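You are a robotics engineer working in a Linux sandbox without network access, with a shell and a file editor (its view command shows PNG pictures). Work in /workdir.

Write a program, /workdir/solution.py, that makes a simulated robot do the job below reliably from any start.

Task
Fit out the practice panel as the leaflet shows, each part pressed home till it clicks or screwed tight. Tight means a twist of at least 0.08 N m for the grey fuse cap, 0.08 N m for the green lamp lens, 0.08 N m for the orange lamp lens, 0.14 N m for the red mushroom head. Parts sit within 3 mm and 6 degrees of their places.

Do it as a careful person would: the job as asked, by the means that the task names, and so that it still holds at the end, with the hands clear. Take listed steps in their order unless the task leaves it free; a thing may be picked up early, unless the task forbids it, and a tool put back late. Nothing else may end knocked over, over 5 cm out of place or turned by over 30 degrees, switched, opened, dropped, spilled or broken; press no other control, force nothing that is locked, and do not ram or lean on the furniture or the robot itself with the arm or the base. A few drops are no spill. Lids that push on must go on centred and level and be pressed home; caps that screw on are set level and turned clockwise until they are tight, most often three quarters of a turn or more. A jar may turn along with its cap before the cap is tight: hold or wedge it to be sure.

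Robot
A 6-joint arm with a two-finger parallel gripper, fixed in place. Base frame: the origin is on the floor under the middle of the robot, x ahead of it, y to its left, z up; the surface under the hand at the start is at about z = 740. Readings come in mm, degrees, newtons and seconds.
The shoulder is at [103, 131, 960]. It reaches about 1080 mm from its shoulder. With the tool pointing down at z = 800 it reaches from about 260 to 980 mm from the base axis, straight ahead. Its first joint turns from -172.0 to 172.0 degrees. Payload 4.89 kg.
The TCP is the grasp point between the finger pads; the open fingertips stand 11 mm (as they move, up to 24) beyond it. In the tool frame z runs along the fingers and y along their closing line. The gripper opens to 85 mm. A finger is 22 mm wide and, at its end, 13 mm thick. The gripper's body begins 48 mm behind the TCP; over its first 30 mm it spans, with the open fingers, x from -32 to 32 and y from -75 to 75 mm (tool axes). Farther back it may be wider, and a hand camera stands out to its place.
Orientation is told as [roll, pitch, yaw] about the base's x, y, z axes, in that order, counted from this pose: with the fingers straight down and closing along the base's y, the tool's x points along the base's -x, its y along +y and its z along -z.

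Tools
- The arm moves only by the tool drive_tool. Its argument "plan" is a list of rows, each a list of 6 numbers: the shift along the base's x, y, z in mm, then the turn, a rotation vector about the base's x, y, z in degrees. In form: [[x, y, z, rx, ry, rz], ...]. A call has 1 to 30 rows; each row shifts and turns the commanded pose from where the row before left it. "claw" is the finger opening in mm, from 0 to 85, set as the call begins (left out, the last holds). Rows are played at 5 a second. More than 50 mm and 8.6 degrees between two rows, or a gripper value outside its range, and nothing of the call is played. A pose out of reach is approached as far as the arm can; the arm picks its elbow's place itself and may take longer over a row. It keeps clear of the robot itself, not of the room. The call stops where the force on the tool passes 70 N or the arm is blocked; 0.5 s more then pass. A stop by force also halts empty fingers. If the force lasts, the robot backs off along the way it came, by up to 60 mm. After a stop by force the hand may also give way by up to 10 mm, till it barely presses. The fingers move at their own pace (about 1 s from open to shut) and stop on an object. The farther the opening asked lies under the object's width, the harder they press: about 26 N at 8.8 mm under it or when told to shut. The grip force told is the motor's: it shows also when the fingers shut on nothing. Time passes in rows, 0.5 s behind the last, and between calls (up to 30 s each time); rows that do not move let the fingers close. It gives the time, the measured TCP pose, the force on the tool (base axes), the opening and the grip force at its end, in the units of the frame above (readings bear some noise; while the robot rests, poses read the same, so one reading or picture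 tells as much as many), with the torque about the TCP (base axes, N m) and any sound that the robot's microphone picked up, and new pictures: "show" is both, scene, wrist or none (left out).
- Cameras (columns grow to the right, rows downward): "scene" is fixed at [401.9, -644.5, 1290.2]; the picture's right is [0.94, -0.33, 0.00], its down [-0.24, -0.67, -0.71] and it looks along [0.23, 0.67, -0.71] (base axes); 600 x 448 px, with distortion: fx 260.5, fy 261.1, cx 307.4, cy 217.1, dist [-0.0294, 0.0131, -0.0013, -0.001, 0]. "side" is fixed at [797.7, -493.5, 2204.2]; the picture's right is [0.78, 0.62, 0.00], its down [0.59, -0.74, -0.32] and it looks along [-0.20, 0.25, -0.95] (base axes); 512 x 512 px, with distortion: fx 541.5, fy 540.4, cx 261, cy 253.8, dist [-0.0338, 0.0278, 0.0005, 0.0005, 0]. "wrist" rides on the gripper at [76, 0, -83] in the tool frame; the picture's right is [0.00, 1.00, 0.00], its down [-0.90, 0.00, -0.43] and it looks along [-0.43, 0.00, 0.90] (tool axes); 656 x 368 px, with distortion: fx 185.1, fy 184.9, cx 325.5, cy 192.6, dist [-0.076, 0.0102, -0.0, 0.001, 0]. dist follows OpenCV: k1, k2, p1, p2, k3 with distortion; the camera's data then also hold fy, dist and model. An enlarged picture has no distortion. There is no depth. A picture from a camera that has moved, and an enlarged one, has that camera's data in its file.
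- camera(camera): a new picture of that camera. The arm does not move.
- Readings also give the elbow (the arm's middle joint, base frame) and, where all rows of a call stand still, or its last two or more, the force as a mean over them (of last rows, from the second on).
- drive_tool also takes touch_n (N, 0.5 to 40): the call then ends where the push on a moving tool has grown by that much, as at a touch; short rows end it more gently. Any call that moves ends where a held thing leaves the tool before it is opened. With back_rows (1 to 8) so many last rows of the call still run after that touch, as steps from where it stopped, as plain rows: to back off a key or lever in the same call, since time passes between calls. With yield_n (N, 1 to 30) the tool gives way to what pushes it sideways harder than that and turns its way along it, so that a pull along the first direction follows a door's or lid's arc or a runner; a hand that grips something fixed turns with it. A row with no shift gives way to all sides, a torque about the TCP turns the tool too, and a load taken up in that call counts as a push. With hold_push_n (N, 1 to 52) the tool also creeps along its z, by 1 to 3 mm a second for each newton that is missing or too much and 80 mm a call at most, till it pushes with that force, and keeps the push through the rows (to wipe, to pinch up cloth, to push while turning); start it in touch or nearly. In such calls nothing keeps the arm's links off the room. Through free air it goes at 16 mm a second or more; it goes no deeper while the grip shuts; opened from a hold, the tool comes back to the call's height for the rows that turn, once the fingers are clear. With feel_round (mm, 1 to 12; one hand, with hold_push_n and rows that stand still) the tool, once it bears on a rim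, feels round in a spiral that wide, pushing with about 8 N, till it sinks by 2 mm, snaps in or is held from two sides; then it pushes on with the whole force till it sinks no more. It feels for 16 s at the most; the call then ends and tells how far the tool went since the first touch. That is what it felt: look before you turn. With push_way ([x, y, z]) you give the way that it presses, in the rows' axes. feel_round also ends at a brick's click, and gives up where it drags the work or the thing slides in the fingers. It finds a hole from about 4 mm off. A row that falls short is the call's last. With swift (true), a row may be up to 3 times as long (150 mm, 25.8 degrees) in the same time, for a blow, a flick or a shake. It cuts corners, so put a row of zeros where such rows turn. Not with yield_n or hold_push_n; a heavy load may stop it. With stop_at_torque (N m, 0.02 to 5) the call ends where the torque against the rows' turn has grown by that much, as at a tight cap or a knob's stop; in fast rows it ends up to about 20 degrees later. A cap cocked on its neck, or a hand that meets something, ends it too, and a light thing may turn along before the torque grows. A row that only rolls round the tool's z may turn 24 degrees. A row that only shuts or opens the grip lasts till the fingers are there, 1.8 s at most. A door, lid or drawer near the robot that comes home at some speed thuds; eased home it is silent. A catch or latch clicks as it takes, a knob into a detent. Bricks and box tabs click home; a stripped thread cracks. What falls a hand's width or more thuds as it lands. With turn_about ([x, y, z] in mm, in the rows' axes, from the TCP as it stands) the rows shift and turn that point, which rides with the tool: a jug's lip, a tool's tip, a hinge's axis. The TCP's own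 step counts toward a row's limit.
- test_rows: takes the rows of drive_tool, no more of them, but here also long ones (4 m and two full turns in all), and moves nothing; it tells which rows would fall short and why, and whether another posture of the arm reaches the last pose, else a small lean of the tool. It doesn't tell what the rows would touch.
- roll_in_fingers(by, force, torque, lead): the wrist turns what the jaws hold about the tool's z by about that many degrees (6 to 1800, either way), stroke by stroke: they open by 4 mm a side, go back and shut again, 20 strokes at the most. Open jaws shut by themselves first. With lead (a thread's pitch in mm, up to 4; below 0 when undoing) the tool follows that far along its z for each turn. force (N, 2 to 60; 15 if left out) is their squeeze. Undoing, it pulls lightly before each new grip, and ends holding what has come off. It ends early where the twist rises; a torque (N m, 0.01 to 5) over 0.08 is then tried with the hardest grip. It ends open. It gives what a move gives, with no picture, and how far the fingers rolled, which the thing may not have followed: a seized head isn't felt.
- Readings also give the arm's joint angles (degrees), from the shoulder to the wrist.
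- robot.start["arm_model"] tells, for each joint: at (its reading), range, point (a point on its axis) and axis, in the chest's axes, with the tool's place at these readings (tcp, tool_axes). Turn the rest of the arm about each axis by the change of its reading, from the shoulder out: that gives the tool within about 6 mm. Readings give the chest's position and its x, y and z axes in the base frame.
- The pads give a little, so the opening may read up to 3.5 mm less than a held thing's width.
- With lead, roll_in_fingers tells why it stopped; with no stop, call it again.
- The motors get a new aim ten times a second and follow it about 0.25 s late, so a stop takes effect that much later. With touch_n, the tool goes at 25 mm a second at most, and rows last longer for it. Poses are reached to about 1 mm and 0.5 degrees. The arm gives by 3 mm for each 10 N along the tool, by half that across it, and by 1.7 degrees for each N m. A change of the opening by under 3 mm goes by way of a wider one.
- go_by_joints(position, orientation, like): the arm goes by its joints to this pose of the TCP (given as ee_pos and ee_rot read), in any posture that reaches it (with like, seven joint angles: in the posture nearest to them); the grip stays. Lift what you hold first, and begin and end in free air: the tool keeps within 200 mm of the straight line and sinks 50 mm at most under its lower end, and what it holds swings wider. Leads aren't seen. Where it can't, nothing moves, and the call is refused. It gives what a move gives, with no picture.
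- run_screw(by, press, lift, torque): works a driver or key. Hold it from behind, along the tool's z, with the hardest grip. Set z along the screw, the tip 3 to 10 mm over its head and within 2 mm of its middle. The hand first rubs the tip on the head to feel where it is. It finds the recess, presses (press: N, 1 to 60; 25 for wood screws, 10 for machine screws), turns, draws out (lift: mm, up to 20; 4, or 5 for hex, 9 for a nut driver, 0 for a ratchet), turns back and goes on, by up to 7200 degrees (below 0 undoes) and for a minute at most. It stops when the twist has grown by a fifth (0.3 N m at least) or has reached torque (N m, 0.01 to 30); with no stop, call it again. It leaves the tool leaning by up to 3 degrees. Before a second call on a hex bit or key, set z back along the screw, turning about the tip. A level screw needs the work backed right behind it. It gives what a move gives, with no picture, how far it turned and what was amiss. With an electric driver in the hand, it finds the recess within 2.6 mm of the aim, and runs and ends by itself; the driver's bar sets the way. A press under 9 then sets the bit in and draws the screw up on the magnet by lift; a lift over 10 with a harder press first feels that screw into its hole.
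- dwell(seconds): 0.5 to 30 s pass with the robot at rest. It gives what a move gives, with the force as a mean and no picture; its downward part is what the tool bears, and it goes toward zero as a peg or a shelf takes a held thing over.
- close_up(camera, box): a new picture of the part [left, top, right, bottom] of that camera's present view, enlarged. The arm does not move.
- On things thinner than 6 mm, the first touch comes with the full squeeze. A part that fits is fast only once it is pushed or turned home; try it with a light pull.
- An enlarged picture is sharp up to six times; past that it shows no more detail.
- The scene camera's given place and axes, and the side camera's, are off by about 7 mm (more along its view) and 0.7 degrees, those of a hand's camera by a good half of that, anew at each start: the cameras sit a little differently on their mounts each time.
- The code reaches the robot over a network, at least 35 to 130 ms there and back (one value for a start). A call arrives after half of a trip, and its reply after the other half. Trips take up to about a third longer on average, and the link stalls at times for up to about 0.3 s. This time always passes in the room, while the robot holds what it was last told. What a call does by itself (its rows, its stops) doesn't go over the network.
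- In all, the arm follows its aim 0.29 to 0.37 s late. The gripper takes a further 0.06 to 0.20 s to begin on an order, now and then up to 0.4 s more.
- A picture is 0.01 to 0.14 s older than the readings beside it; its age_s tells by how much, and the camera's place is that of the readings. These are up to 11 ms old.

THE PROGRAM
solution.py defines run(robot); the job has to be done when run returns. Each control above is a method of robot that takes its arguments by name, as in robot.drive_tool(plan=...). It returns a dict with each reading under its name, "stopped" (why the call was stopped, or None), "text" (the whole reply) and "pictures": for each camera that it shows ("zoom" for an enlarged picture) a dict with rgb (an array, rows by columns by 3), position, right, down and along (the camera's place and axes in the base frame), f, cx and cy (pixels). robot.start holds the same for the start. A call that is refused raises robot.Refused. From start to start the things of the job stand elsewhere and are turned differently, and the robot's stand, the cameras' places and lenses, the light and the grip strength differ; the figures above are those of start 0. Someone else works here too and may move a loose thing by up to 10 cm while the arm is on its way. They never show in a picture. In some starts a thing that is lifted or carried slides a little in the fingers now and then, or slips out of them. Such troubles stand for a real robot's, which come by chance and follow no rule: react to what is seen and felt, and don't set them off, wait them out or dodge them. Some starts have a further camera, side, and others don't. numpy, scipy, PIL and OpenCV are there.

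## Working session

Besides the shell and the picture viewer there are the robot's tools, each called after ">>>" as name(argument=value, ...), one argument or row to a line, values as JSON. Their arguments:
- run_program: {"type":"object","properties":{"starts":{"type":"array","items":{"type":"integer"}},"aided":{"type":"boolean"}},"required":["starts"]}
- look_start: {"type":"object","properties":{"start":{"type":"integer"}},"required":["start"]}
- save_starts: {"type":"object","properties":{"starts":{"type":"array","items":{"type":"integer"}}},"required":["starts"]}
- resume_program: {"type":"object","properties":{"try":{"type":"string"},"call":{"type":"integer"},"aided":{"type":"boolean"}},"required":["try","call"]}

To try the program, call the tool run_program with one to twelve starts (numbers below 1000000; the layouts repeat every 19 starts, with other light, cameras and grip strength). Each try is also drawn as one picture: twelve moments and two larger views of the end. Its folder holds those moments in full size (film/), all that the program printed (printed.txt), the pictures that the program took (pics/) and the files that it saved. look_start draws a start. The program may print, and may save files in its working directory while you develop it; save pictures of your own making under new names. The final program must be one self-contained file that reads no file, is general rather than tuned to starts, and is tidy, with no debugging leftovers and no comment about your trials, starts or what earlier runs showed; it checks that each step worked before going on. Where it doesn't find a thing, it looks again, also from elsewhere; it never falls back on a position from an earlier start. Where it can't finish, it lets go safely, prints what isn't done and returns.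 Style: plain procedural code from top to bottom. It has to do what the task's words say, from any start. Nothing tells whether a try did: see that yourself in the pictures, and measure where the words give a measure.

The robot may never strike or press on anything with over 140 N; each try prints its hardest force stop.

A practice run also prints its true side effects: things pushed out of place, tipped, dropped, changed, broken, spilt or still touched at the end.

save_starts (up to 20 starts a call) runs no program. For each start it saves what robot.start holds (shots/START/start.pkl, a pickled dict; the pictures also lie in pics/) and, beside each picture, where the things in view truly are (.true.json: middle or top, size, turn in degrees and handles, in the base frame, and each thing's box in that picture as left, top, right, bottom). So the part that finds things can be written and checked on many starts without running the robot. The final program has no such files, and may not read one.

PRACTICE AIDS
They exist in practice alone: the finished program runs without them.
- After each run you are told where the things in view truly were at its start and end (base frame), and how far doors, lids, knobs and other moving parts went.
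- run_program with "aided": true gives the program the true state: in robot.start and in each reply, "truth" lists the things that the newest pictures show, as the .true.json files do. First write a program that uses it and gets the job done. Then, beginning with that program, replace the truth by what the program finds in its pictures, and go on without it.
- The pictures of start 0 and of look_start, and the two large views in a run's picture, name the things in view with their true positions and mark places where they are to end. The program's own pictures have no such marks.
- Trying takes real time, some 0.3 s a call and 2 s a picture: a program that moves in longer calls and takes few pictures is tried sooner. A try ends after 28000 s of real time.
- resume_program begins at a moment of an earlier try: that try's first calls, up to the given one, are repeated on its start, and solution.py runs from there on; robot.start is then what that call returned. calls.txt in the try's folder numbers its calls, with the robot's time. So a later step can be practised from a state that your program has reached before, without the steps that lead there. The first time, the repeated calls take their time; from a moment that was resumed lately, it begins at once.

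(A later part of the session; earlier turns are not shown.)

```bash
cd /workdir; cat src/6_finding.py src/5_looking.py
```

```text
# ---------------------------------------------------------------- finding the parts

WORK_RADIUS = 760.0


def resting(kind, side):
    """The part's pose when it lies on this side, its middle over the origin."""
    model = MODELS[kind]
    up = -np.array(side, float)
    pose = inverse(frame(model["middle"], np.array([1.0, 0, 0]) if abs(up[0]) < 0.5 else UP, up))
    return shift(z=-apply(pose, model["corners"])[:, 2].min()) @ pose


def headings(kind, side, step):
    """The turns about the vertical that need trying, so close that no corner moves more than step mm."""
    period = 360
    if abs(side[2]) == 1:
        period = 360 / PARTS[kind]["turns"] if PARTS[kind]["turns"] else 1
    radius = np.linalg.norm(apply(resting(kind, side), MODELS[kind]["corners"])[:, :2], axis=1).max()
    return np.linspace(0, period, math.ceil(math.radians(period) * radius / step), endpoint=False)


def middle_of(thing):
    return apply(thing["pose"], MODELS[thing["kind"]]["middle"])


def inside_area(world, places, margin):
    """Which of the places are so far inside the stretch of bench that the things lay on."""
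    return (places @ world["area"][:, :2].T + world["area"][:, 2]).max(-1) < -margin


def ground_under(world, point):
    """The height of the bench, the tray or the panel's face under the point."""
    for thing in world["things"]:
        if thing["kind"] in ("panel", "tray") and thing["pose"] is not None:
            box = SHAPES[thing["kind"]][0][1]
            if (abs(apply(inverse(thing["pose"]), point) - box.mean(0))[:2] < np.ptp(box, axis=0)[:2] / 2).all():
                return world["bench"] + box[:, 2].max()
    return world["bench"]


def spots_for(world, kind, views, known, grounds):
    """Places on the bench, or on the things named as grounds, where patches of the part's colour show."""
    colour, least = PARTS[kind]["colour"], PARTS[kind]["patch"]
    spots, rise = [], min(MODELS[kind]["middle"][2] * 1.3, 35)
    heights = [0] + [SHAPES[name][0][1][:, 2].max() for name in grounds]
    taken, centre = [thing for thing in known if thing["kind"] not in grounds], world["panel"]["pose"][:3, 3]
    for view in views:
        near_bench = cv2.blur(colour_map(view, "bench"), (2 * least + 70,) * 2) > 0.06
        explained = covered(view, known, colour, 2) | covered(view, taken, rim=2)
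        for middle, height in itertools.product(patches(view, colour, least, explained), heights):
            spot = point_at(view, middle, world["bench"] + height + rise) - rise * UP
            on_bench = near_bench[int(middle[1]), int(middle[0])] and length(spot - centre) < WORK_RADIUS
            if abs(ground_under(world, spot) - spot[2]) < 1 and (height or on_bench):
                if all(length(spot - other) > 6 + length(MODELS[kind]["size"]) / 10 for other in spots):
                    spots.append(spot)

    return [spot for spot in spots if shows_colour(views, spot + rise * UP, colour, 4 + least // 3)]


def showing(views, point, margin, most):
    """The views that have the point well inside, those with the most room round it first."""
    def room(view):
        return min(*pixel(view, point), *(view["rgb"].shape[1::-1] - pixel(view, point))) * view["grain"]

    return sorted((view for view in views if room(view) > margin), key=room, reverse=True)[:most]


def shows_colour(views, point, colour, reach):
    """Whether at least half of the views that see the point have this colour within so many pixels of it."""
    votes = []
    for view in showing(views, point, 4, 4):
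        u, v = pixel(view, point).round().astype(int)
        window = colour_map(view, colour)[max(v - reach, 0):v + reach, max(u - reach, 0):u + reach]
        votes.append((window > 0.5).mean() > 0.15)
    return np.mean(votes or 0) >= 0.5


def rating(kind, pose, views, known):
    """How well a pose explains coarse views, from 0 to 1: by its edges, its colours and the colour round it."""
    thing, colour, scores = {"kind": kind, "pose": pose}, PARTS[kind]["colour"], []
    for view, edges in zip(views, fit_quality(kind, pose, views, known)):
        ring = covered(view, [thing], rim=4) & ~covered(view, [thing], rim=1.3)
        spill = ((colour_map(view, colour) > 0.55) & ring & ~covered(view, known, colour, 2)).sum() / max(ring.sum(), 1)
        scores.append(math.sqrt(edges * agreement(kind, pose, view, np.zeros((1, 3)))[0, 1]) * (1 - spill))
    return float(np.mean(scores))


def sunk_into(kind, pose, known):
    """Whether a part at this pose would be deep in one of the known things."""
    model = MODELS[kind]
    core = apply(pose, model["middle"] + 0.55 * (model["corners"] - model["middle"]))
    core = np.vstack([core, core.mean(0)])
    for thing in known:
        other, points = MODELS[thing["kind"]], apply(inverse(thing["pose"]), core)
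        gaps = np.linalg.norm(other["spheres"][:, :3] - points[-1], axis=1) - other["spheres"][:, 3]
        for i in np.flatnonzero(gaps < length(model["size"]) / 2):
            if ((points @ other["planes"][i][:, :3].T + other["planes"][i][:, 3]).max(1) < -1).any():
                return True
    return False


def refuted(world, kind, pose):
    """Whether taking a part of this kind to lie like this has come to nothing too often."""
    middle = middle_of({"kind": kind, "pose": pose})
    return sum(thing["doubt"] for thing in world["doubted"] if thing["kind"] == kind
               and length(middle_of(thing) - middle) < 4 and angle_between(thing["pose"][:3, 2], pose[:3, 2]) < 15) > 1


def views_of(kind, spot, views, known):
    """Up to three views in which nothing known hides a part at this spot."""
    middle = spot + MODELS[kind]["middle"]
    return [view for view in showing(views, middle, 8, 6) if not hidden_by(known, middle[None], view)[0]][:3]


def lying_near(kind, side, spot, views, grain):
    """The two best (score, pose) for the part lying on this side near the spot."""
    rest = resting(kind, side)
    poses = [shift(*spot) @ turn("z", yaw) @ rest for yaw in headings(kind, side, 3.5 * grain)]
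    span = 9 + length(MODELS[kind]["size"]) / 5
    return search(kind, poses, [coarse(view, grain) for view in views], span, 2 * grain)[:2]


def match_at(world, kind, spot, views, known):
    """The best (rating, pose) for the part near a spot, on whichever side it lies."""
    grain = 0.9 if length(MODELS[kind]["size"]) < 70 else 1.6
    rough, fine = [coarse(view, grain) for view in views], [coarse(view, 0.6) for view in views]
    found = []
    for side in PARTS[kind]["rests"]:
        favour = (1.0 if side == DOWN else 0.95) * (1.0 if len(views) > 1 else 0.85)
        found += [(score * favour, favour, pose) for score, pose in lying_near(kind, side, spot, views, grain)]
    found = [entry for entry in found if not sunk_into(kind, entry[2], known) and not refuted(world, kind, entry[2])]
    found.sort(key=lambda entry: -entry[0])
    best = (0.0, None)
    for score, favour, pose in found[:4]:
        if score > max(0.33, 0.88 * found[0][0]):
            pose = shift(z=ground_under(world, apply(pose, MODELS[kind]["middle"])) - spot[2]) @ pose
            pose = refine(kind, refine(kind, pose, rough, LEVEL, (3,)), fine, LEVEL, (3, 2), known)
            best = max(best, (favour * rating(kind, pose, fine, known), pose), key=lambda entry: entry[0])
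    return best


def every_way_up(kind):
    """Poses of the part, its middle at the origin, that are spread evenly over all the ways it can be turned."""
    step, turns = 22.5, PARTS[kind]["turns"]
    return [turn("z", heading) @ turn("y", slant) @ turn("z", spin) @ shift(*-MODELS[kind]["middle"])
            for slant in np.arange(0, 181, step) for spin in np.arange(0, 360 / turns if turns else 1, step)
            for heading in np.arange(0, 359, step / max(math.sin(math.radians(slant)), 0.01))]


def match_leaning(world, kind, spot, views, known):
    """The best (rating, pose) for the part with its middle near a spot, however it leans on other things."""
    size, middle = min(length(MODELS[kind]["size"]), 110), MODELS[kind]["middle"]
    groups = [[shift(*spot) @ pose] for pose in every_way_up(kind)]
    for grain, steps, keep, wobble in ((size / 36, 5, 32, 9), (size / 54, 2, 12, 4), (size / 72, 1, 6, 0)):
        rough, span = [coarse(view, grain) for view in views], 2 * grain * steps
        found = sorted((search(kind, group, rough, span, 2 * grain, span)[0] for group in groups), key=lambda f: -f[0])
        free = (pose for _, pose in found if not sunk_into(kind, pose, known) and not refuted(world, kind, pose))
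        best = list(itertools.islice(free, keep))
        groups = [[pose @ shift(*middle) @ nudge((0, 0, 0, *change)) @ shift(*-middle)
                   for change in itertools.product((-wobble, 0, wobble), repeat=3)] for pose in best]
    rough, fine = [coarse(view, 0.9) for view in views], [coarse(view, 0.6) for view in views]
    poses = [refine(kind, pose, rough, ANY_WAY, (3,), known) for pose in best]
    poses = [refine(kind, pose, fine, ANY_WAY, (3, 2), known) for pose in poses]
    fits = [(0.92 * rating(kind, pose, fine, known), pose) for pose in poses]
    return max(fits, key=lambda entry: entry[0], default=(0.0, None))


def unexplained(world, view, colour):
    """How much each pixel shows this colour where no known thing has it, or a white brighter than the panel's."""
    odd = colour_map(view, colour) * ~covered(view, placed_things(world), colour, 1.5)
    face = covered(view, [world["panel"]]) & (colour_map(view, colour) > 0.5)
    if colour == "white" and face.any():
        light = hues(view["rgb"])[..., 2]
        odd = np.maximum(odd, face * ((light - np.median(light[face])) / 0.1 - 1).clip(0, 1))
    return odd


def odd_spots(world, kind, views):
    """Up to six places over the bench where the views agree on unexplained colours of the part, the likeliest first."""
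    model, points = MODELS[kind], obstacles(world)[1:, :2]
    ranges = [np.arange(low - 30, high + 30, 6) for low, high in zip(points.min(0), points.max(0))]
    grid = np.stack(np.meshgrid(*ranges, world["bench"] + np.arange(10, 110, 6)), -1).reshape(-1, 3)
    grid = grid[inside_area(world, grid[:, :2], -30)]
    colours = [name for name in set(model["colours"]) if np.mean(model["colours"] == name) > 0.08]
    total, count, spots = np.full(len(grid), -0.7), np.zeros(len(grid)), []
    for view in (coarse(view, 0.9) for view in views):
        odd = np.max([unexplained(world, view, colour) for colour in colours], axis=0)
        odd = cv2.GaussianBlur(odd, (0, 0), model["size"].min() / 3 / view["grain"])
        inside = in_picture(view, pixel(view, grid))
        u, v = pixel(view, grid[inside]).round().astype(int).T
        total[inside] += np.log(odd[v, u] + 0.03)
        count += inside
    votes = np.exp(total / count.clip(1)) * (count > 1)
    while len(spots) < 6 and votes.max() > 0.2:
        spots.append(grid[votes.argmax()])
        votes[np.linalg.norm(grid - spots[-1], axis=1) < min(length(model["size"]) / 2, 60)] = 0
    return spots


def find_parts(world, views, wanted, grounds=("tray",)):
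    """Gives each wanted thing that the views show its pose: big things first, sure matches before unsure ones."""
    matches = []

    def missing(kind):
        return [thing for thing in wanted if thing["kind"] == kind and thing["pose"] is None]

    def accept(least):
        for score, kind, pose in sorted(matches, key=lambda match: -match[0]):
            if score > least and missing(kind) and not sunk_into(kind, pose, placed_things(world)):
                missing(kind)[0]["pose"] = pose

    for kind in filter(missing, PARTS):
        known = placed_things(world)
        spots = spots_for(world, kind, [coarse(view, 0.9) for view in views], known, grounds)
        seen = [(spot, views_of(kind, spot, views, known)) for spot in spots]
        seen = [(spot, its_views) for spot, its_views in seen if its_views]
        for spot, its_views in sorted(seen, key=lambda entry: -lying_near(kind, DOWN, *entry, 1.6)[0][0]):
            if missing(kind):
                score, pose = match_at(world, kind, spot, its_views, placed_things(world))
                matches.append((score, kind, pose))
                accept(0.6)
    accept(0.45)


def find_leaflet(world, views):
    """The leaflet's pose, looked for behind the panel."""
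    panel, rough = world["panel"]["pose"], [coarse(view, 2.5) for view in views]
    poses = [panel @ shift(x, y) @ turn("z", yaw)
             for x in range(160, 340, 40) for y in range(-160, 170, 40) for yaw in range(-24, 25, 2)]
    score, pose = search("leaflet", poses, rough, 20, 4)[0]
    return refine("leaflet", pose, rough, LEVEL, (4, 2)) if score > 0.45 else None


def look_round(world, point, distance, width, turned=0):
    """Pictures of the point from three sides."""
    toward = heading_of(world["shoulder"] - point) + turned
    sides = [side_of(toward + aside, 30) for aside in (-100, 0, 100)]
    return [view for side in sides for view in look(world, point, side, distance, width)]


def loose_parts(world):
    kinds = {step[0] for step in STEPS}
    return [thing for thing in world["things"] if thing["kind"] in kinds and not thing["fitted"]]


def take_stock(world, views):
    """Forgets the places of the loose parts that the views show to be gone, and finds those that are lost."""
    for thing in loose_parts(world):
        if thing["pose"] is not None:
            others = placed_things(world, thing)
            seen = views_of(thing["kind"], middle_of(thing) - MODELS[thing["kind"]]["middle"], views, others)
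            if len(seen) > 1 and measure(world, thing, [coarse(view, 0.6) for view in seen], LEVEL)[0] < 0.35:
                thing.update(last_seen=middle_of(thing), pose=None)
    find_parts(world, views, [thing for thing in loose_parts(world) if thing["pose"] is None], ("tray", "panel"))


def look_closely(world, thing, spot):
    """Gives the part the pose in which close views show it near the spot, or None if they show that it isn't there."""
    kind, known, size = thing["kind"], placed_things(world, thing), length(MODELS[thing["kind"]]["size"])
    views = look_round(world, spot, 200 + size / 2, 110 + size)
    views = [view for view in views if not hidden_by(known, spot[None], view)[0]]
    if len(views) > 1:
        fits = [match_at(world, kind, np.r_[spot[:2], ground_under(world, spot)], views, known)]
        if np.linalg.norm(obstacles(world, thing) - spot, axis=1).min() < size / 2 + 5:
            fits.append(match_leaning(world, kind, spot, views, known))
        score, pose = max(fits, key=lambda entry: entry[0])
        thing["pose"] = pose if score > 0.42 else None


def seek(world, thing, views):
    """Looks for the part in the views and checks a find from close by; gives their odd spots if it isn't found."""
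    take_stock(world, views)
    if thing["pose"] is not None:
        look_closely(world, thing, middle_of(thing))
    return odd_spots(world, thing["kind"], views) if thing["pose"] is None else []


def search_for(world, thing):
    """Looks for a part round where it was last seen, then all over the bench, then closely at each odd spot."""
    while thing["pose"] is None and thing["searches"]:
        again, spots = thing["searches"] % 2, []
        if thing["last_seen"] is not None:
            below = np.r_[thing["last_seen"][:2], world["bench"] + 20]
            spots += seek(world, thing, look_round(world, below, 340, 480, 50 * again))
        if thing["pose"] is None:
            spots += seek(world, thing, survey_views(world, 14 + 24 * again))
        for i, spot in enumerate(spots):
            if thing["pose"] is None and all(length(spot - other) > 15 for other in spots[:i]):
                look_closely(world, thing, spot)
        if thing["pose"] is None:
            thing["searches"] -= 1


def measure(world, thing, views, freedom):
    """Fits the part's pose to close views, also trying it shifted and end for end, as (quality, pose)."""
    kind, others = thing["kind"], placed_things(world, thing)
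    rough, middling, fine = ([coarse(view, grain) for view in views] for grain in (0.9, 0.45, 0.22))
    turned = [thing["pose"] @ turn("z", yaw) for yaw in ((0, 180) if PARTS[kind]["turns"] == 1 else (0,))]
    fits = []
    for pose in turned + [pose for _, pose in search(kind, turned, rough, 12, 1)]:
        for its_views, reaches in ((rough, (3,)), (middling, (3,)), (fine, (3, 2))):
            pose = refine(kind, pose, its_views, freedom, reaches, others)
        quality = (rating(kind, pose, middling, others) + np.mean(fit_quality(kind, pose, middling, others))) / 2
        fits.append((quality, pose))
    return max(fits, key=lambda entry: entry[0])


# ---------------------------------------------------------------- looking

LEVEL = np.eye(6)[[0, 1, 5]]
UPRIGHT = np.eye(6)[[0, 1, 2, 5]]
ANY_WAY = np.eye(6)


def photograph(world, points, width):
    """An enlarged wrist picture that takes in the points and is at least this wide at their distance."""
    lens, hand = world["lens"], hand_pose(world)
    seen = apply(inverse(hand @ world["mount"]), np.atleast_2d(points))
    flat, distance = seen[:, :2] / np.maximum(seen[:, 2:], 20), seen[:, 2].mean()
    shape = np.array([1, 0.56])
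    half = shape * max(width / 2.2 / distance, *(0.6 * np.ptp(flat, axis=0) / shape))
    corners = (flat.min(0) + flat.max(0)) / 2 + np.array([-half, half])
    radii = np.minimum((corners ** 2).sum(1, keepdims=True), 3)
    corners *= 1 + lens["dist"][0] * radii + lens["dist"][1] * radii ** 2
    box = (corners * lens["f"] + (lens["cx"], lens["cy"])).clip(0, lens["rgb"].shape[1::-1]).ravel()
    picture = call(world, "close_up", camera="wrist", box=box.round(1).tolist())["pictures"]["zoom"]
    return {"rgb": picture["rgb"], "hand": hand, "pose": hand @ world["mount"], "f": picture["f"],
            "centre": np.array([picture["cx"], picture["cy"]]), "grain": distance / picture["f"], "coarse": {}}


def close_look(world, kind, pose):
    return photograph(world, apply(pose, MODELS[kind]["corners"]), 120)


def side_of(heading, slant):
    """The unit vector that leans from straight up toward this heading."""
    return (turn("z", heading) @ turn("y", slant))[:3, 2]


def heading_of(vector):
    return math.degrees(math.atan2(vector[1], vector[0]))


def viewpoint(world, point, side, distance, facing=None):
    """A pose of the hand that shows the point from about this side, the picture's width across the facing if it can."""
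    boxes, points = moving_boxes(world), obstacles(world)
    inward = side_of(heading_of(world["shoulder"] - point), 50)
    wanted = hand_pose(world)[:3, 0] if facing is None else facing
    for blend, farther, spin in itertools.product((0, 0.25, 0.5, 0.75, 1), (0, 50, 120), (0, 180, 45, -45, 90, -90)):
        way = unit(side + blend * (inward - side))
        eye = frame(point + way * (distance + farther), wanted, -way) @ turn("z", spin)
        pose = eye @ shift(*-world["mount"][:3, 3])
        if reachable(world, pose) and free_air(world, pose, boxes, points).min() > 25:
            return pose
    return None


def look(world, point, side, distance, width, facing=None):
    """A list with a picture of the point from about this side; it is empty if no such view can be had."""
    pose = viewpoint(world, point, side, distance, facing)
    if pose is None:
        return []
    try:
        travel(world, pose)
    except RuntimeError as trouble:
        print(f"A view is left out: {trouble}")
        return []
    return [photograph(world, point, width)]


def add_thing(world, kind, pose):
    world["things"].append({"kind": kind, "pose": pose, "last_seen": None, "searches": 2, "fitted": False})
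    return world["things"][-1]


def find_panel(world, height):
    """Looks down from this height, swinging round till the panel shows by its yellow disc; None if it doesn't."""
    first = heading_of(hand_pose(world)[:3, 3] - world["shoulder"])
    for swing in (0, 35, -35, 70, -70):
        heading = turn("z", np.clip(first + swing, -100, 100))
        pose = shift(*world["shoulder"][:2], world["bench"] + height) @ heading @ shift(x=480) @ turn("y", 172)
        travel(world, pose, claw=85)
        view = coarse(photograph(world, apply(pose, (55, 0, height)), 1300), 2)
        found = [(0, None)]
        for middle in patches(view, "yellow", 25):
            disc = shift(*point_at(view, middle, world["bench"] + 30))
            poses = [disc @ turn("z", yaw) @ shift(65, 145, -30) for yaw in range(0, 360, 3)]
            found += search("panel", poses, [view], 16, 4)
        score, panel = max(found, key=lambda entry: entry[0])
        if score > 0.5:
            return refine("panel", panel, [view], UPRIGHT, (3, 2))
    return None


def panel_in_view(panel, view):
    """Where the panel seems to be in this one view."""
    rough = coarse(view, 1.6)
    levels = [shift(z=z) @ panel for z in range(-16, 17, 8)]
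    guesses = [panel] + [pose for _, pose in search("panel", levels, [rough], 18, 2)]
    pose = max((refine("panel", guess, [rough], ANY_WAY, (4, 2)) for guess in guesses),
               key=lambda guess: fit_quality("panel", guess, [rough]))
    pose = refine("panel", pose, [coarse(view, 0.8)], ANY_WAY, (3, 2))
    return refine("panel", pose, [coarse(view, 0.1)], ANY_WAY, (3,))


def calibration_views(world):
    """Pictures of the panel from many sides, with the hand turned in many ways."""
    panel = world["panel"]["pose"]
    yaw, views = heading_of(panel[:3, 0]), []
    for y, heading, slant, facing, distance in (
            (-90, 0, 0, 180, 260), (-90, -90, 32, 90, 210), (-70, 180, 35, 180, 210), (70, 0, 20, 180, 210),
            (90, 180, 25, 270, 170), (90, 90, 32, 320, 210), (-60, 130, 10, 270, 170)):
        views += look(world, apply(panel, (-15, y, 40)), side_of(yaw + heading, slant), distance, 1.25 * distance,
                      side_of(yaw + facing, 90))
    return views


def calibrate(world, views):
    """Fits the panel's pose and the camera's place on the hand to the views; gives how well each then agrees."""
    panel = world["panel"]
    panel["pose"] = frame(panel["pose"][:3, 3], panel["pose"][:3, 0], UP)
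    seeming = [panel_in_view(panel["pose"], view) for view in views]
    sharp = [coarse(view, 0.1) for view in views]
    traces = [trace("panel", pose, view, 2) for pose, view in zip(seeming, sharp)
              if fit_quality("panel", pose, [view])[0] > 0.5]
    for tolerance in (10, 1, 0.4):
        def errors(change):
            pose, mount = moved(panel["pose"], change[:4] @ UPRIGHT), world["mount"] @ nudge(change[4:])
            return np.concatenate([misses(t, pose, t["view"]["hand"] @ mount) for t in traces] + [0.1 * change])

        change = least_squares(errors, np.zeros(10), loss="cauchy", f_scale=tolerance).x
        panel["pose"], world["mount"] = moved(panel["pose"], change[:4] @ UPRIGHT), world["mount"] @ nudge(change[4:])
    world["bench"] = panel["pose"][2, 3]
    for view in views:
        view.update(pose=view["hand"] @ world["mount"], coarse={})
    return fit_quality("panel", panel["pose"], [coarse(view, 0.1) for view in views])


def survey_views(world, slant):
    """Pictures of the whole bench, each stretch of it from the left and from the right."""
    panel = world["panel"]["pose"]
    yaw, views = heading_of(panel[:3, 0]), []
    for row, x in enumerate((-100, 115, 330)):
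        stops = [(y, side) for y in (-430, -10, 410) for side in (-1, 1)]
        for y, side in stops[::-1] if row % 2 else stops:
            heading = yaw + side * (105 + 12 * row)
            views += look(world, apply(panel, (x, y, 10)), side_of(heading, slant), 430, 560, -panel[:3, 0])
    return views
```

```bash
cd /workdir; cat src/8_fitting.py src/9_run.py
```

```text
# ---------------------------------------------------------------- fitting

def push_in(world, seat):
    """Brings the held part to its seat's mouth and pushes it in, feeling round if it catches."""
    held, world["latched"] = world["held"], False
    part = PARTS[held["thing"]["kind"]]
    for afresh, feel in ((True, {"yield_n": 2}), (False, {"feel_round": 2.5}), (True, {"feel_round": 4})):
        mouth = shift(z=part["depth"] + 2.5) @ seat @ inverse(held["grip"])
        if afresh and not glide(world, mouth, touch_n=8):
            settle(world, mouth)
        drive(world, [STILL] * (8 + part["depth"] // 2), hold_push_n=part["push"], **feel)
        if not world["latched"] and not check_grip(world):
            break
        height = (hand_pose(world) @ held["grip"] - seat)[2, 3]
        if world["latched"] or height < part.get("travel", 0) + part.get("slack", 2):
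            return
    raise RuntimeError("it won't go into its seat")


def press_home(world, thing):
    """Presses on the part with the shut fingers, harder each time; tells whether it clicked or is down in its seat."""
    top = MODELS[thing["kind"]]["size"][2] + fingertip(10)
    drive(world, [STILL] * 2, claw=0)
    heights = {}
    for force, along in itertools.product((36, 46), PARTS[thing["kind"]].get("along", (0,))):
        tool = frame(apply(thing["pose"], (0, along, top)), hand_pose(world)[:3, 0], -UP)
        glide(world, shift(z=(hand_pose(world) - tool)[2, 3]) @ tool)
        glide(world, shift(z=5) @ tool, touch_n=8)
        drive(world, [STILL] * 14, hold_push_n=force)
        heights[along] = (hand_pose(world) - tool)[2, 3]
        withdraw(world)
        if world["latched"] or heights[along] > 2.5:
            break
    return world["latched"] or all(-4 < height < 1.3 for height in heights.values())


def stroke_range(world, tool, width, points):
    """The first and last roll of the longest turn, 150 degrees at most, that the open hand can make at this pose."""
    boxes, best, first = hand_boxes(width + 9, width), (0, 0), None
    for roll in range(-150, 151, 10):
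        if clearance(world, rolled_pose(world, tool[:3, 3], -UP, roll), boxes, points) < 2.5:
            first = None
        else:
            first = roll if first is None else max(first, roll - 150)
            best = max(best, (first, roll), key=lambda r: (r[1] - r[0], -abs(r[0] + r[1])))
    return best


def screw_tight(world, seat, rolls):
    """Turns the held cap down its thread stroke by stroke; tells whether it came tight at the thread's end."""
    held = world["held"]
    part, place = PARTS[held["thing"]["kind"]], (seat @ inverse(held["planned"]))[:3, 3]
    world["held"], held["thing"]["pose"] = None, seat
    whole, turned, stops = 360 * part["travel"] / part["lead"], 0.0, 0
    if length((held["grip"] - held["planned"])[:3, 3]) > 2:
        drive(world, [STILL] * 2, claw=held["width"] + 8)
    while turned < 2 * whole and stops < 3:
        if world["opening"]:
            start = rolled_pose(world, place + UP * part["travel"] * max(0, 1 - turned / whole), -UP, rolls[0])
            follow(world, stretch(world, hand_pose(world), start))
        reply = call(world, "roll_in_fingers", by=rolls[1] - rolls[0], torque=part["torque"], lead=part["lead"])
        world.update(reading=reply, opening=reply["gripper_width"])
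        turned += reply["fingers rolled"]
        if reply["stopped"]:
            stops += 1
            if "torque asked for" in reply["stopped"] and turned > 0.8 * whole:
                return True
    return False


def sits_right(world, thing, seat):
    """Whether a picture shows the part in its seat."""
    kind, others = thing["kind"], placed_things(world, thing)
    view = close_look(world, kind, seat)
    freedom = np.vstack([ANY_WAY[2], np.r_[view["hand"][:3, 1], 0, 0, 0]])
    quality, pose = best_fit(kind, [seat], view, freedom, others)
    return quality > 0.4 and length((pose - seat)[:3, 3]) < 3


def find_at_seat(world, thing):
    """Measures from three sides a part that was let go at its seat and isn't home."""
    kind, seat, fits = thing["kind"], thing["pose"], []
    views = look_round(world, middle_of(thing), 210, 100 + length(MODELS[kind]["size"]))
    for z in range(0, PARTS[kind]["depth"] + 6, 3):
        thing["pose"] = shift(z=z) @ seat
        fits.append(measure(world, thing, views, ANY_WAY) if views else (0, seat))
    quality, thing["pose"] = max(fits, key=lambda entry: entry[0])
    if quality < 0.46:
        lose_track(world, thing, quality, "it isn't in its seat")


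def fit_held_part(world, seat):
    """Carries the held part to its seat and presses or screws it home."""
    held = world["held"]
    thing, width, points = held["thing"], held["width"], obstacles(world)
    part = PARTS[thing["kind"]]
    room, seat = best_seat(world, thing["kind"], seat, inverse(held["planned"]), width, points)
    if room < 0:
        raise RuntimeError("there is no room for the hand at its seat")
    if "lead" in part:
        rolls = stroke_range(world, seat @ inverse(held["planned"]), width, points)
        seat = frame(seat[:3, 3], (rolled_pose(world, seat[:3, 3], -UP, rolls[0]) @ held["planned"])[:3, 0], UP)
    near = shift(z=part["depth"] - 15) @ seat @ inverse(held["grip"])
    travel(world, stand_off(world, near, UP, moving_boxes(world), points))
    if not check_grip(world):
        raise RuntimeError("it has turned in the fingers")
    push_in(world, seat)
    if "lead" in part:
        home = screw_tight(world, seat, rolls)
        withdraw(world)
    else:
        release(world, seat, width + 8)
        if thing["kind"] == "fuse":
            home = sits_right(world, thing, seat)
        else:
            home = world["latched"] or press_home(world, thing)
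    if not home:
        find_at_seat(world, thing)
        raise RuntimeError("it isn't home")
    thing["fitted"] = True


# ---------------------------------------------------------------- the job

def locate_panel(world):
    """Finds the panel and calibrates the camera on it, starting afresh if the pictures don't agree."""
    mount = world["mount"]
    for height in (480, 420, 520):
        world["things"], world["mount"] = [], mount
        pose = find_panel(world, height)
        if pose is not None:
            world["panel"] = add_thing(world, "panel", pose)
            world["leaflet"] = add_thing(world, "leaflet", pose @ shift(200))
            if sum(quality > 0.5 for quality in calibrate(world, calibration_views(world))) >= 4:
                return
    raise RuntimeError("the panel is nowhere to be seen")


def locate_leaflet(world):
    """Finds the leaflet's stand; till then the hand keeps out of the room right behind the panel."""
    panel = world["panel"]["pose"]
    for aside in (180, 140, 220):
        side = side_of(heading_of(panel[:3, 0]) + aside, 25)
        views = look(world, apply(panel, (270, 0, 80)), side, 430, 900, -panel[:3, 0])
        pose = find_leaflet(world, views) if views else None
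        if pose is not None:
            world["leaflet"]["pose"] = pose
            return


def locate_parts(world):
    """Finds the tray and the parts, and takes the stretch that they lie on as the area to put things down in."""
    wanted = [add_thing(world, kind, None) for kind in ["tray"] + [step[0] for step in STEPS]]
    find_parts(world, survey_views(world, 28), wanted)
    world["area"] = ConvexHull(obstacles(world)[1:, :2]).equations


def bring_to_hand(world, thing):
    """Moves a part that can't be fitted from where it lies to a free spot, or else a neighbour that is in the way."""
    gaps = [(length(middle_of(other) - middle_of(thing)), other)
            for other in loose_parts(world) if other["pose"] is not None]
    for gap, other in sorted(gaps, key=lambda entry: entry[0]):
        other["pose"] = squared(other)
        grasp = plan_shift(world, other) if gap < 110 else None
        if grasp:
            pick_up(world, other, grasp)
            set_down(world, grasp["rest"])
            return
    lose_track(world, thing, 0.4, "the hand can't get hold of it")


def nearest_part(world, kind, seat):
    """The loose part of this kind nearest to the seat, standing ones first, after a search for lost ones; or None."""
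    loose = [thing for thing in loose_parts(world) if thing["kind"] == kind]
    for thing in loose:
        search_for(world, thing)
    found = [thing for thing in loose if thing["pose"] is not None]
    return min(found, key=lambda part: (not upright(part["pose"]), length((part["pose"] - seat)[:3, 3])), default=None)


def try_to_fit(world, thing, seat):
    """Fits the part, or gets it nearer to that; tells whether it is fitted."""
    thing["pose"] = squared(thing)
    grasp = plan_direct(world, thing, seat)
    if grasp is None:
        bring_to_hand(world, thing)
        return False
    pick_up(world, thing, grasp)
    fit_held_part(world, seat)
    return True


def get_clear(world):
    """After trouble: puts down what the hand holds, on a free spot or else right below, and draws the hand back."""
    held = world["held"]
    if held:
        kind, pose = held["thing"]["kind"], hand_pose(world) @ held["grip"]
        try:
            glide(world, shift(z=STEP_BACK) @ hand_pose(world))
            set_down(world, resting(kind, min(PARTS[kind]["rests"], key=lambda side: pose[2, :3] @ side)))
            return
        except RuntimeError as trouble:
            print(f"{kind}: {trouble}")
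    if world["held"]:
        world["held"], held["thing"]["last_seen"] = None, hand_pose(world)[:3, 3]
        glide(world, shift(z=world["bench"] - hand_pose(world)[2, 3]) @ hand_pose(world), step=4, touch_n=3)
        drive(world, [STILL] * 2, claw=held["width"] + 12)
    hand = hand_pose(world)
    if reachable(world, hand) and free_air(world, hand, moving_boxes(world), obstacles(world)).min() < 20:
        withdraw(world)


def do_step(world, kind, seat):
    """Tells whether a part of this kind could be fitted in this seat."""
    for _ in range(12):
        try:
            thing = nearest_part(world, kind, seat)
            if thing is None:
                print(f"{kind}: it is nowhere to be seen")
                return False
            if try_to_fit(world, thing, seat):
                return True
        except RuntimeError as trouble:
            print(f"{kind}: {trouble}")
            get_clear(world)
    return False


def run(robot):
    start, lens = robot.start, robot.start["pictures"]["wrist"]
    world = {"robot": robot, "reading": start, "lens": lens, "bench": 740.0, "opening": 85.0,
             "things": [], "doubted": [], "tried": [], "held": None, "latched": False,
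             "shoulder": np.add(start["chest position"], start["arm_model"]["point"][0])}
    home, done = hand_pose(world), []
    world["mount"] = inverse(home) @ frame(lens["position"], np.array(lens["right"]), np.array(lens["along"]))
    try:
        locate_panel(world)
        locate_leaflet(world)
        locate_parts(world)
        for kind, place, needs in STEPS:
            done.append((needs is None or done[needs]) and do_step(world, kind, world["panel"]["pose"] @ shift(*place)))
        travel(world, home)
    except RuntimeError as trouble:
        print(f"Stopped: {trouble}")
    left = [step[0] for step, fitted in itertools.zip_longest(STEPS, done) if not fitted]
    print("Not done: " + ", ".join(left) if left else "All parts are fitted.")
```

```bash
cd /workdir; cat src/2_models.py; ls dev
```

```text
# ---------------------------------------------------------------- what the things look like
# A shape is a list of convex bodies, each a colour and its corners. A part's shape stands on
# z = 0, turned as it sits in the panel. The panel's x runs to its back and its y to its left.

def block(colour, x, y, size_x, size_y, bottom, top, bevel=0.0):
    insets = bevel * (1 - np.eye(3)) if bevel else np.zeros((1, 3))
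    half = np.array([size_x, size_y, top - bottom]) / 2
    signs = np.array(list(itertools.product((-1, 1), repeat=3)))
    return [(colour, np.vstack([(x, y, (bottom + top) / 2) + signs * (half - inset) for inset in insets]))]


def walls(colour, x, y, size_x, size_y, bottom, top, wall):
    bodies = []
    for side in (-1, 1):
        bodies += block(colour, x, y + side * (size_y - wall) / 2, size_x, wall, bottom, top)
        bodies += block(colour, x + side * (size_x - wall) / 2, y, wall, size_y - 2 * wall, bottom, top)
    return bodies


def lathe(colour, x, y, *profile):
    """A round body from (radius, height) pairs."""
    sides = 32 if profile[0][0] > 4 else 20
    angles = np.arange(sides) * 2 * np.pi / sides
    ring = np.c_[np.cos(angles), np.sin(angles), np.zeros(sides)] * 2 / (1 + np.cos(np.pi / sides))
    return [(colour, np.vstack([ring * radius + (x, y, z) for radius, z in profile]))]


def module_shape(colour, top):
    return block(colour, 0, 0, 56, 30, 5, 56, 1.5) + block(colour, 0, 0, 56, 30, 0, 7) + top


def terminal_shape(colour, size, screws):
    bodies = block(colour, 0, 0, size, 17, 8.2, 24.3, 1) + block(colour, 0, 0, size - 1.8, 11.3, 0, 9.2)
    for i in range(screws):
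        bodies += lathe("steel", (i - (screws - 1) / 2) * 5.2, 0, (1.8, 24.3), (1.8, 24.6))
    return bodies


def relay_shape():
    bodies = block("veiled black", 0, 0, 28, 21, 7, 9.8) + lathe("copper", 0, 0, (5.9, 13), (5.9, 31.2))
    bodies += block("veiled steel", 0, 0, 20.6, 12.8, 31.2, 32.7)
    for side in (-1, 1):
        bodies += block("veiled steel", 9.55 * side, 0, 1.5, 12.8, 10, 31.2)
    return bodies + block("unseen", 0, 0, 28, 21, 9.8, 41) + block("unseen", 0, 0, 20, 12, 0, 7)


def fuse_shape():
    return (lathe("steel", 0, 0, (4.9, 0), (4.9, 9)) + lathe("white", 0, 0, (4.7, 9), (4.7, 29))
            + lathe("steel", 0, 0, (4.9, 29), (4.9, 37.3), (4.2, 38)))


def cap_shape(colour, bore, *profile):
    return lathe(colour, 0, 0, *profile) + lathe(colour, 0, 0, (bore, -0.05), (bore, 0.05))


def lens_shape(colour):
    return cap_shape(colour, 11.5, (14.8, 0), (15, 14), (13.55, 19.5), (8, 23))


def mushroom_shape():
    head = lathe("red", 0, 0, (19.9, 13.8), (19.9, 21.8), (15.8, 25.9), (6, 28))
    return cap_shape("red", 6.5, (12, 0), (12, 13.8)) + head


def panel_shape():
    bodies = block("white", -3, 0, 210, 410, -3, 30, 3)
    for i, colour in enumerate(("black", "white", "blue", "red")):
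        bodies += walls(colour, 15, 165 - 50 * i, 64, 38, 30, 43.85, 3.5)
        bodies += block("yellow", 18.65 + 5 * i, 165 - 50 * i, 5.8, 22.5, 30, 35.7)
    for y in (-50, -100, -150):
        bodies += block("black", 20, y, 65.9, 30, 28, 43.7, 1.95) + block("black", 20, y, 31.2, 26.4, 41.7, 51.7)
        for dx, dy in itertools.product((-26, 26), (-9, 0, 9)):
            bodies += lathe("steel", 20 + dx, y + dy, (2.75, 44.4), (2.75, 44.65))
    for y in (160, 95):
        bodies += lathe("black", -65, y, (12, 30), (12, 34.3), (11.5, 34.8))
        bodies += lathe("black", -65, y, (9, 34.8), (9, 51.65))
        bodies += lathe("black", -65, y, (5.5, 51.6), (5.5, 51.7))
    for y, colour in ((15, "green"), (-55, "orange")):
        bodies += lathe(colour, -65, y, (16.9, 30), (16.9, 36.9), (16.1, 37.7))
        bodies += lathe("white", -65, y, (10.9, 37.7), (10.9, 44.75), (10.3, 45.35))
        bodies += lathe("unseen", -65, y, (5, 45), (5, 54))
    bodies += lathe("yellow", -65, -145, (30, 29.9), (30, 30.05))
    bodies += lathe("black", -65, -145, (13.9, 30), (13.9, 48.8), (13.3, 49.4))
    bodies += lathe("steel", -65, -145, (6, 49.4), (6, 59.7), (5.2, 60.5))
    for side in (-1, 1):
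        bodies += block("dark", 83, -85 + 103.05 * side, 31.8, 4, 28, 58.7, 0.8)
        bodies += block("dark", 83 + 11.75 * side, -85, 1.5, 202, 30, 55.5)
        bodies += block("unseen", -3, 212 * side, 122, 20, 0, 6)
    return bodies


def tray_shape():
    bodies = block("dark", 0, 0, 133.4, 158.3, -2, 6, 1.5)
    for y in (-50, 0, 50):
        bodies += walls("dark", 40.7, y, 38, 31, 6, 15.7, 3)
    bodies += walls("dark", -34.2, 59, 38, 21, 6, 12, 3) + walls("dark", -34.2, 20, 28, 21, 6, 12, 3)
    return bodies + lathe("dark", -34.2, -21.4, (10, 6), (10, 19.6)) + lathe("dark", -34.2, -61.3, (10, 6), (10, 19.6))


def leaflet_shape():
    corners = np.array([(x, y, z) for y in (-207, 207) for x, z in ((0, 0), (150, 263), (192, 0))], float)
    return [("paper", corners), ("unseen", corners * (1, 1.05, 1))]


SHAPES = {
    "panel": panel_shape(),
    "tray": tray_shape(),
    "leaflet": leaflet_shape(),
    "power module": module_shape("black", block("yellow", -10, 0, 26, 20, 55, 57.3, 0.3)),
    "processor module": module_shape("white", block("dark", -10, 0, 26, 20, 55, 57.3, 0.3)),
    "input module": module_shape("blue", walls("green", -8, 0, 34, 18, 56, 64, 2.5)),
    "output module": module_shape("red", walls("orange", -8, 0, 23.6, 18, 56, 64, 2.5)),
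    "green terminal block": terminal_shape("green", 30, 5),
    "orange terminal block": terminal_shape("orange", 19.6, 3),
    "relay": relay_shape(),
    "duct cover": block("grey", 0, 0, 31, 200, 0, 9.5, 0.6),
    "fuse": fuse_shape(),
    "fuse cap": cap_shape("dark", 9.5, (12.8, 0), (12.9, 26), (10.8, 28)),
    "mushroom head": mushroom_shape(),
    "orange lens": lens_shape("orange"),
    "green lens": lens_shape("green"),
}


def sample_edges(corners, hull, spacing):
    """Rows of point, direction, both faces' normals and weight along a body's edges."""
    rows, normals = [], hull.equations[:, :3]
    for face, neighbours in enumerate(hull.neighbors):
        for k, other in enumerate(neighbours):
            if other > face and normals[face] @ normals[other] < 0.9999:
                a, b = corners[np.delete(hull.simplices[face], k)]
                span = length(b - a)
                count = max(1, round(span / spacing))
                rest = np.r_[(b - a) / span, normals[face], normals[other], span / count / spacing]
                rows += [np.r_[a + (b - a) * (i + 0.5) / count, rest] for i in range(count)]
    return np.array(rows)


def sample_faces(corners, hull, spacing):
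    """Rows of point and normal, spread evenly over a body's faces."""
    triangles = corners[hull.simplices]
    sides = triangles[:, 1:] - triangles[:, :1]
    areas = np.cumsum(np.linalg.norm(np.cross(sides[:, 0], sides[:, 1]), axis=1) / 2)
    index = np.arange(max(1, round(areas[-1] / spacing ** 2))) + 0.5
    face = np.searchsorted(areas, index / len(index) * areas[-1])
    shares = index[:, None] * (0.75488, 0.56984) % 1
    shares = np.where(shares.sum(1, keepdims=True) > 1, 1 - shares, shares)
    return np.c_[triangles[face, 0] + (shares[:, :, None] * sides[face]).sum(1), hull.equations[face, :3]]


def build_model(shape):
    """What is needed to find a thing in pictures and to keep clear of it."""
    corners = np.vstack([points for _, points in shape])
    low, high = corners.min(0), corners.max(0)
    spacing = math.sqrt(length(high - low)) / 5
    edges, faces, colours, planes, spheres, skin = [], [], [], [], [], []
    for colour, points in shape:
        hull, middle = ConvexHull(points), points.mean(0)
        skin += [sample_edges(points, hull, 6)[:, :3], sample_faces(points, hull, 12)[:, :3]]
        planes.append(np.unique(hull.equations.round(5), axis=0))
        spheres.append(np.r_[middle, np.linalg.norm(points - middle, axis=1).max()])
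        if colour != "unseen":
            edges.append(sample_edges(points, hull, spacing))
            faces.append(sample_faces(points, hull, 2 * spacing))
            colours += [colour] * len(faces[-1])
    skin = np.vstack(skin)
    return {"edges": np.vstack(edges), "faces": np.vstack(faces), "colours": np.array(colours), "planes": planes,
            "spheres": np.array(spheres), "opaque": np.array([colour != "unseen" for colour, _ in shape]),
            "skin": skin[np.unique((skin / 2.5).round(), axis=0, return_index=True)[1]],
            "corners": corners[ConvexHull(corners).vertices], "middle": (low + high) / 2, "size": high - low,
            "aspects": {}}


DOWN, ON_END, ON_SIDE, UPSIDE_DOWN = (0, 0, -1), (1, 0, 0), (0, 1, 0), (0, 0, 1)

# colour, patch: a part shows as a patch of this colour, at least this wide.
# turns: how often it looks the same in a full turn (0: it is round). rests: the sides that it can lie on.
# widths: what the fingers close on, by the grip's turn about the part's axis, the best first.
# tips: the fingertips' heights on the standing part, the best first. waist: the height of a slanted grip.
# along: the places along a long part at which it can be lifted or pressed.
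# depth: how far over its seat it starts to go in. push: the force that puts it there.
# slack: how far over its seat it may seem to be once it is in, if that is more than 2.
# lead, torque, travel: its thread's pitch, the twist to tighten it with, and how far down the thread takes it.
MODULE = dict(patch=18, turns=1, rests=(DOWN, ON_END, ON_SIDE, (-1, 0, 0), (0, -1, 0), UPSIDE_DOWN),
              widths={90: 56, 0: 30}, tips=(30, 38), waist=32, depth=14, push=25)
BOX = dict(patch=7, turns=2, rests=(DOWN, ON_END, ON_SIDE, UPSIDE_DOWN))
TERMINAL = dict(BOX, tips=(11, 13), waist=16, depth=8, push=14)
ROUND = dict(patch=11, turns=0, rests=(DOWN, ON_END, UPSIDE_DOWN), push=5)
LENS = dict(ROUND, widths={0: 30}, tips=(5,), waist=9, depth=16, lead=1.5, torque=0.12, travel=2.9)
PARTS = {
    "tray": dict(colour="dark", patch=70, turns=1, rests=(DOWN,)),
    "input module": dict(MODULE, colour="blue"),
    "output module": dict(MODULE, colour="red"),
    "power module": dict(MODULE, colour="black"),
    "processor module": dict(MODULE, colour="white"),
    "duct cover": dict(BOX, colour="grey", patch=35, rests=(DOWN,), widths={90: 31}, tips=(1.5, 3), waist=5,
                       along=(0, 75, -75), depth=9, push=10, slack=4.5),
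    "mushroom head": dict(ROUND, colour="red", rests=(DOWN, ON_END, (0.868, 0, -0.497), UPSIDE_DOWN), widths={0: 39.8},
                          tips=(7, 11), waist=18, depth=11, lead=1.5, torque=0.2, travel=4.5),
    "orange lens": dict(LENS, colour="orange"),
    "green lens": dict(LENS, colour="green"),
    "green terminal block": dict(TERMINAL, colour="green", widths={90: 30, 0: 17}),
    "orange terminal block": dict(TERMINAL, colour="orange", widths={90: 19.6, 0: 17}),
    "fuse cap": dict(ROUND, colour="dark", widths={0: 25.8}, tips=(11, 15), waist=15, depth=23,
                     lead=2, torque=0.12, travel=3.8),
    "relay": dict(BOX, colour="veiled steel", widths={90: 28, 0: 21}, tips=(17, 24), waist=25, depth=7, push=25),
    "fuse": dict(ROUND, colour="white", patch=5, rests=(DOWN, ON_END), widths={0: 9.8}, tips=(25,), waist=22, depth=22),
}

# The leaflet's steps in order: the part, its seat on the panel, and the step that it builds on.
STEPS = [
    ("power module", (15, 165, 30), None),
    ("processor module", (15, 115, 30), None),
    ("input module", (15, 65, 30), None),
    ("output module", (15, 15, 30), None),
    ("green terminal block", (7, 65, 86), 2),
    ("orange terminal block", (7, 15, 86), 3),
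    ("relay", (20, -50, 45), None),
    ("relay", (20, -100, 45), None),
    ("relay", (20, -150, 45), None),
    ("duct cover", (83, -85, 51), None),
    ("fuse", (-65, 160, 30), None),
    ("fuse", (-65, 95, 30), None),
    ("fuse cap", (-65, 160, 45), 10),
    ("fuse cap", (-65, 95, 45), 11),
    ("mushroom head", (-65, -145, 50), None),
    ("orange lens", (-65, -55, 38.5), None),
    ("green lens", (-65, 15, 38.5), None),
]
MODELS = {kind: build_model(shape) for kind, shape in SHAPES.items()}


ba0.py
base.py
dbg.py
dimfit.py
dropper.py
dropper2.py
dropper3.py
dropper4.py
drops.py
ends.py
f1.py
f2.py
f3.py
f4.py
f5.py
f6.py
f7.py
final_a.py
fix0.pkl
fix1.pkl
good_024.py
inhand.py
ld.py
mk.sh
mkres.py
mont.py
ortho0.py
prog.py
prog_loader.py
raw.py
res.pkl
resume.py
sub.py
t1.py
t10.py
t11.py
t12.py
t13.py
t14.py
t15.py
t16.py
t17.py
t18.py
t19.py
t2.py
t20.py
t21.py
t22.py
t23.py
t24.py
t3.py
t4.py
t5.py
t6.py
t7.py
t8.py
t9.py
truths.py
util.py
v.py
vis.py
wrap.py
```

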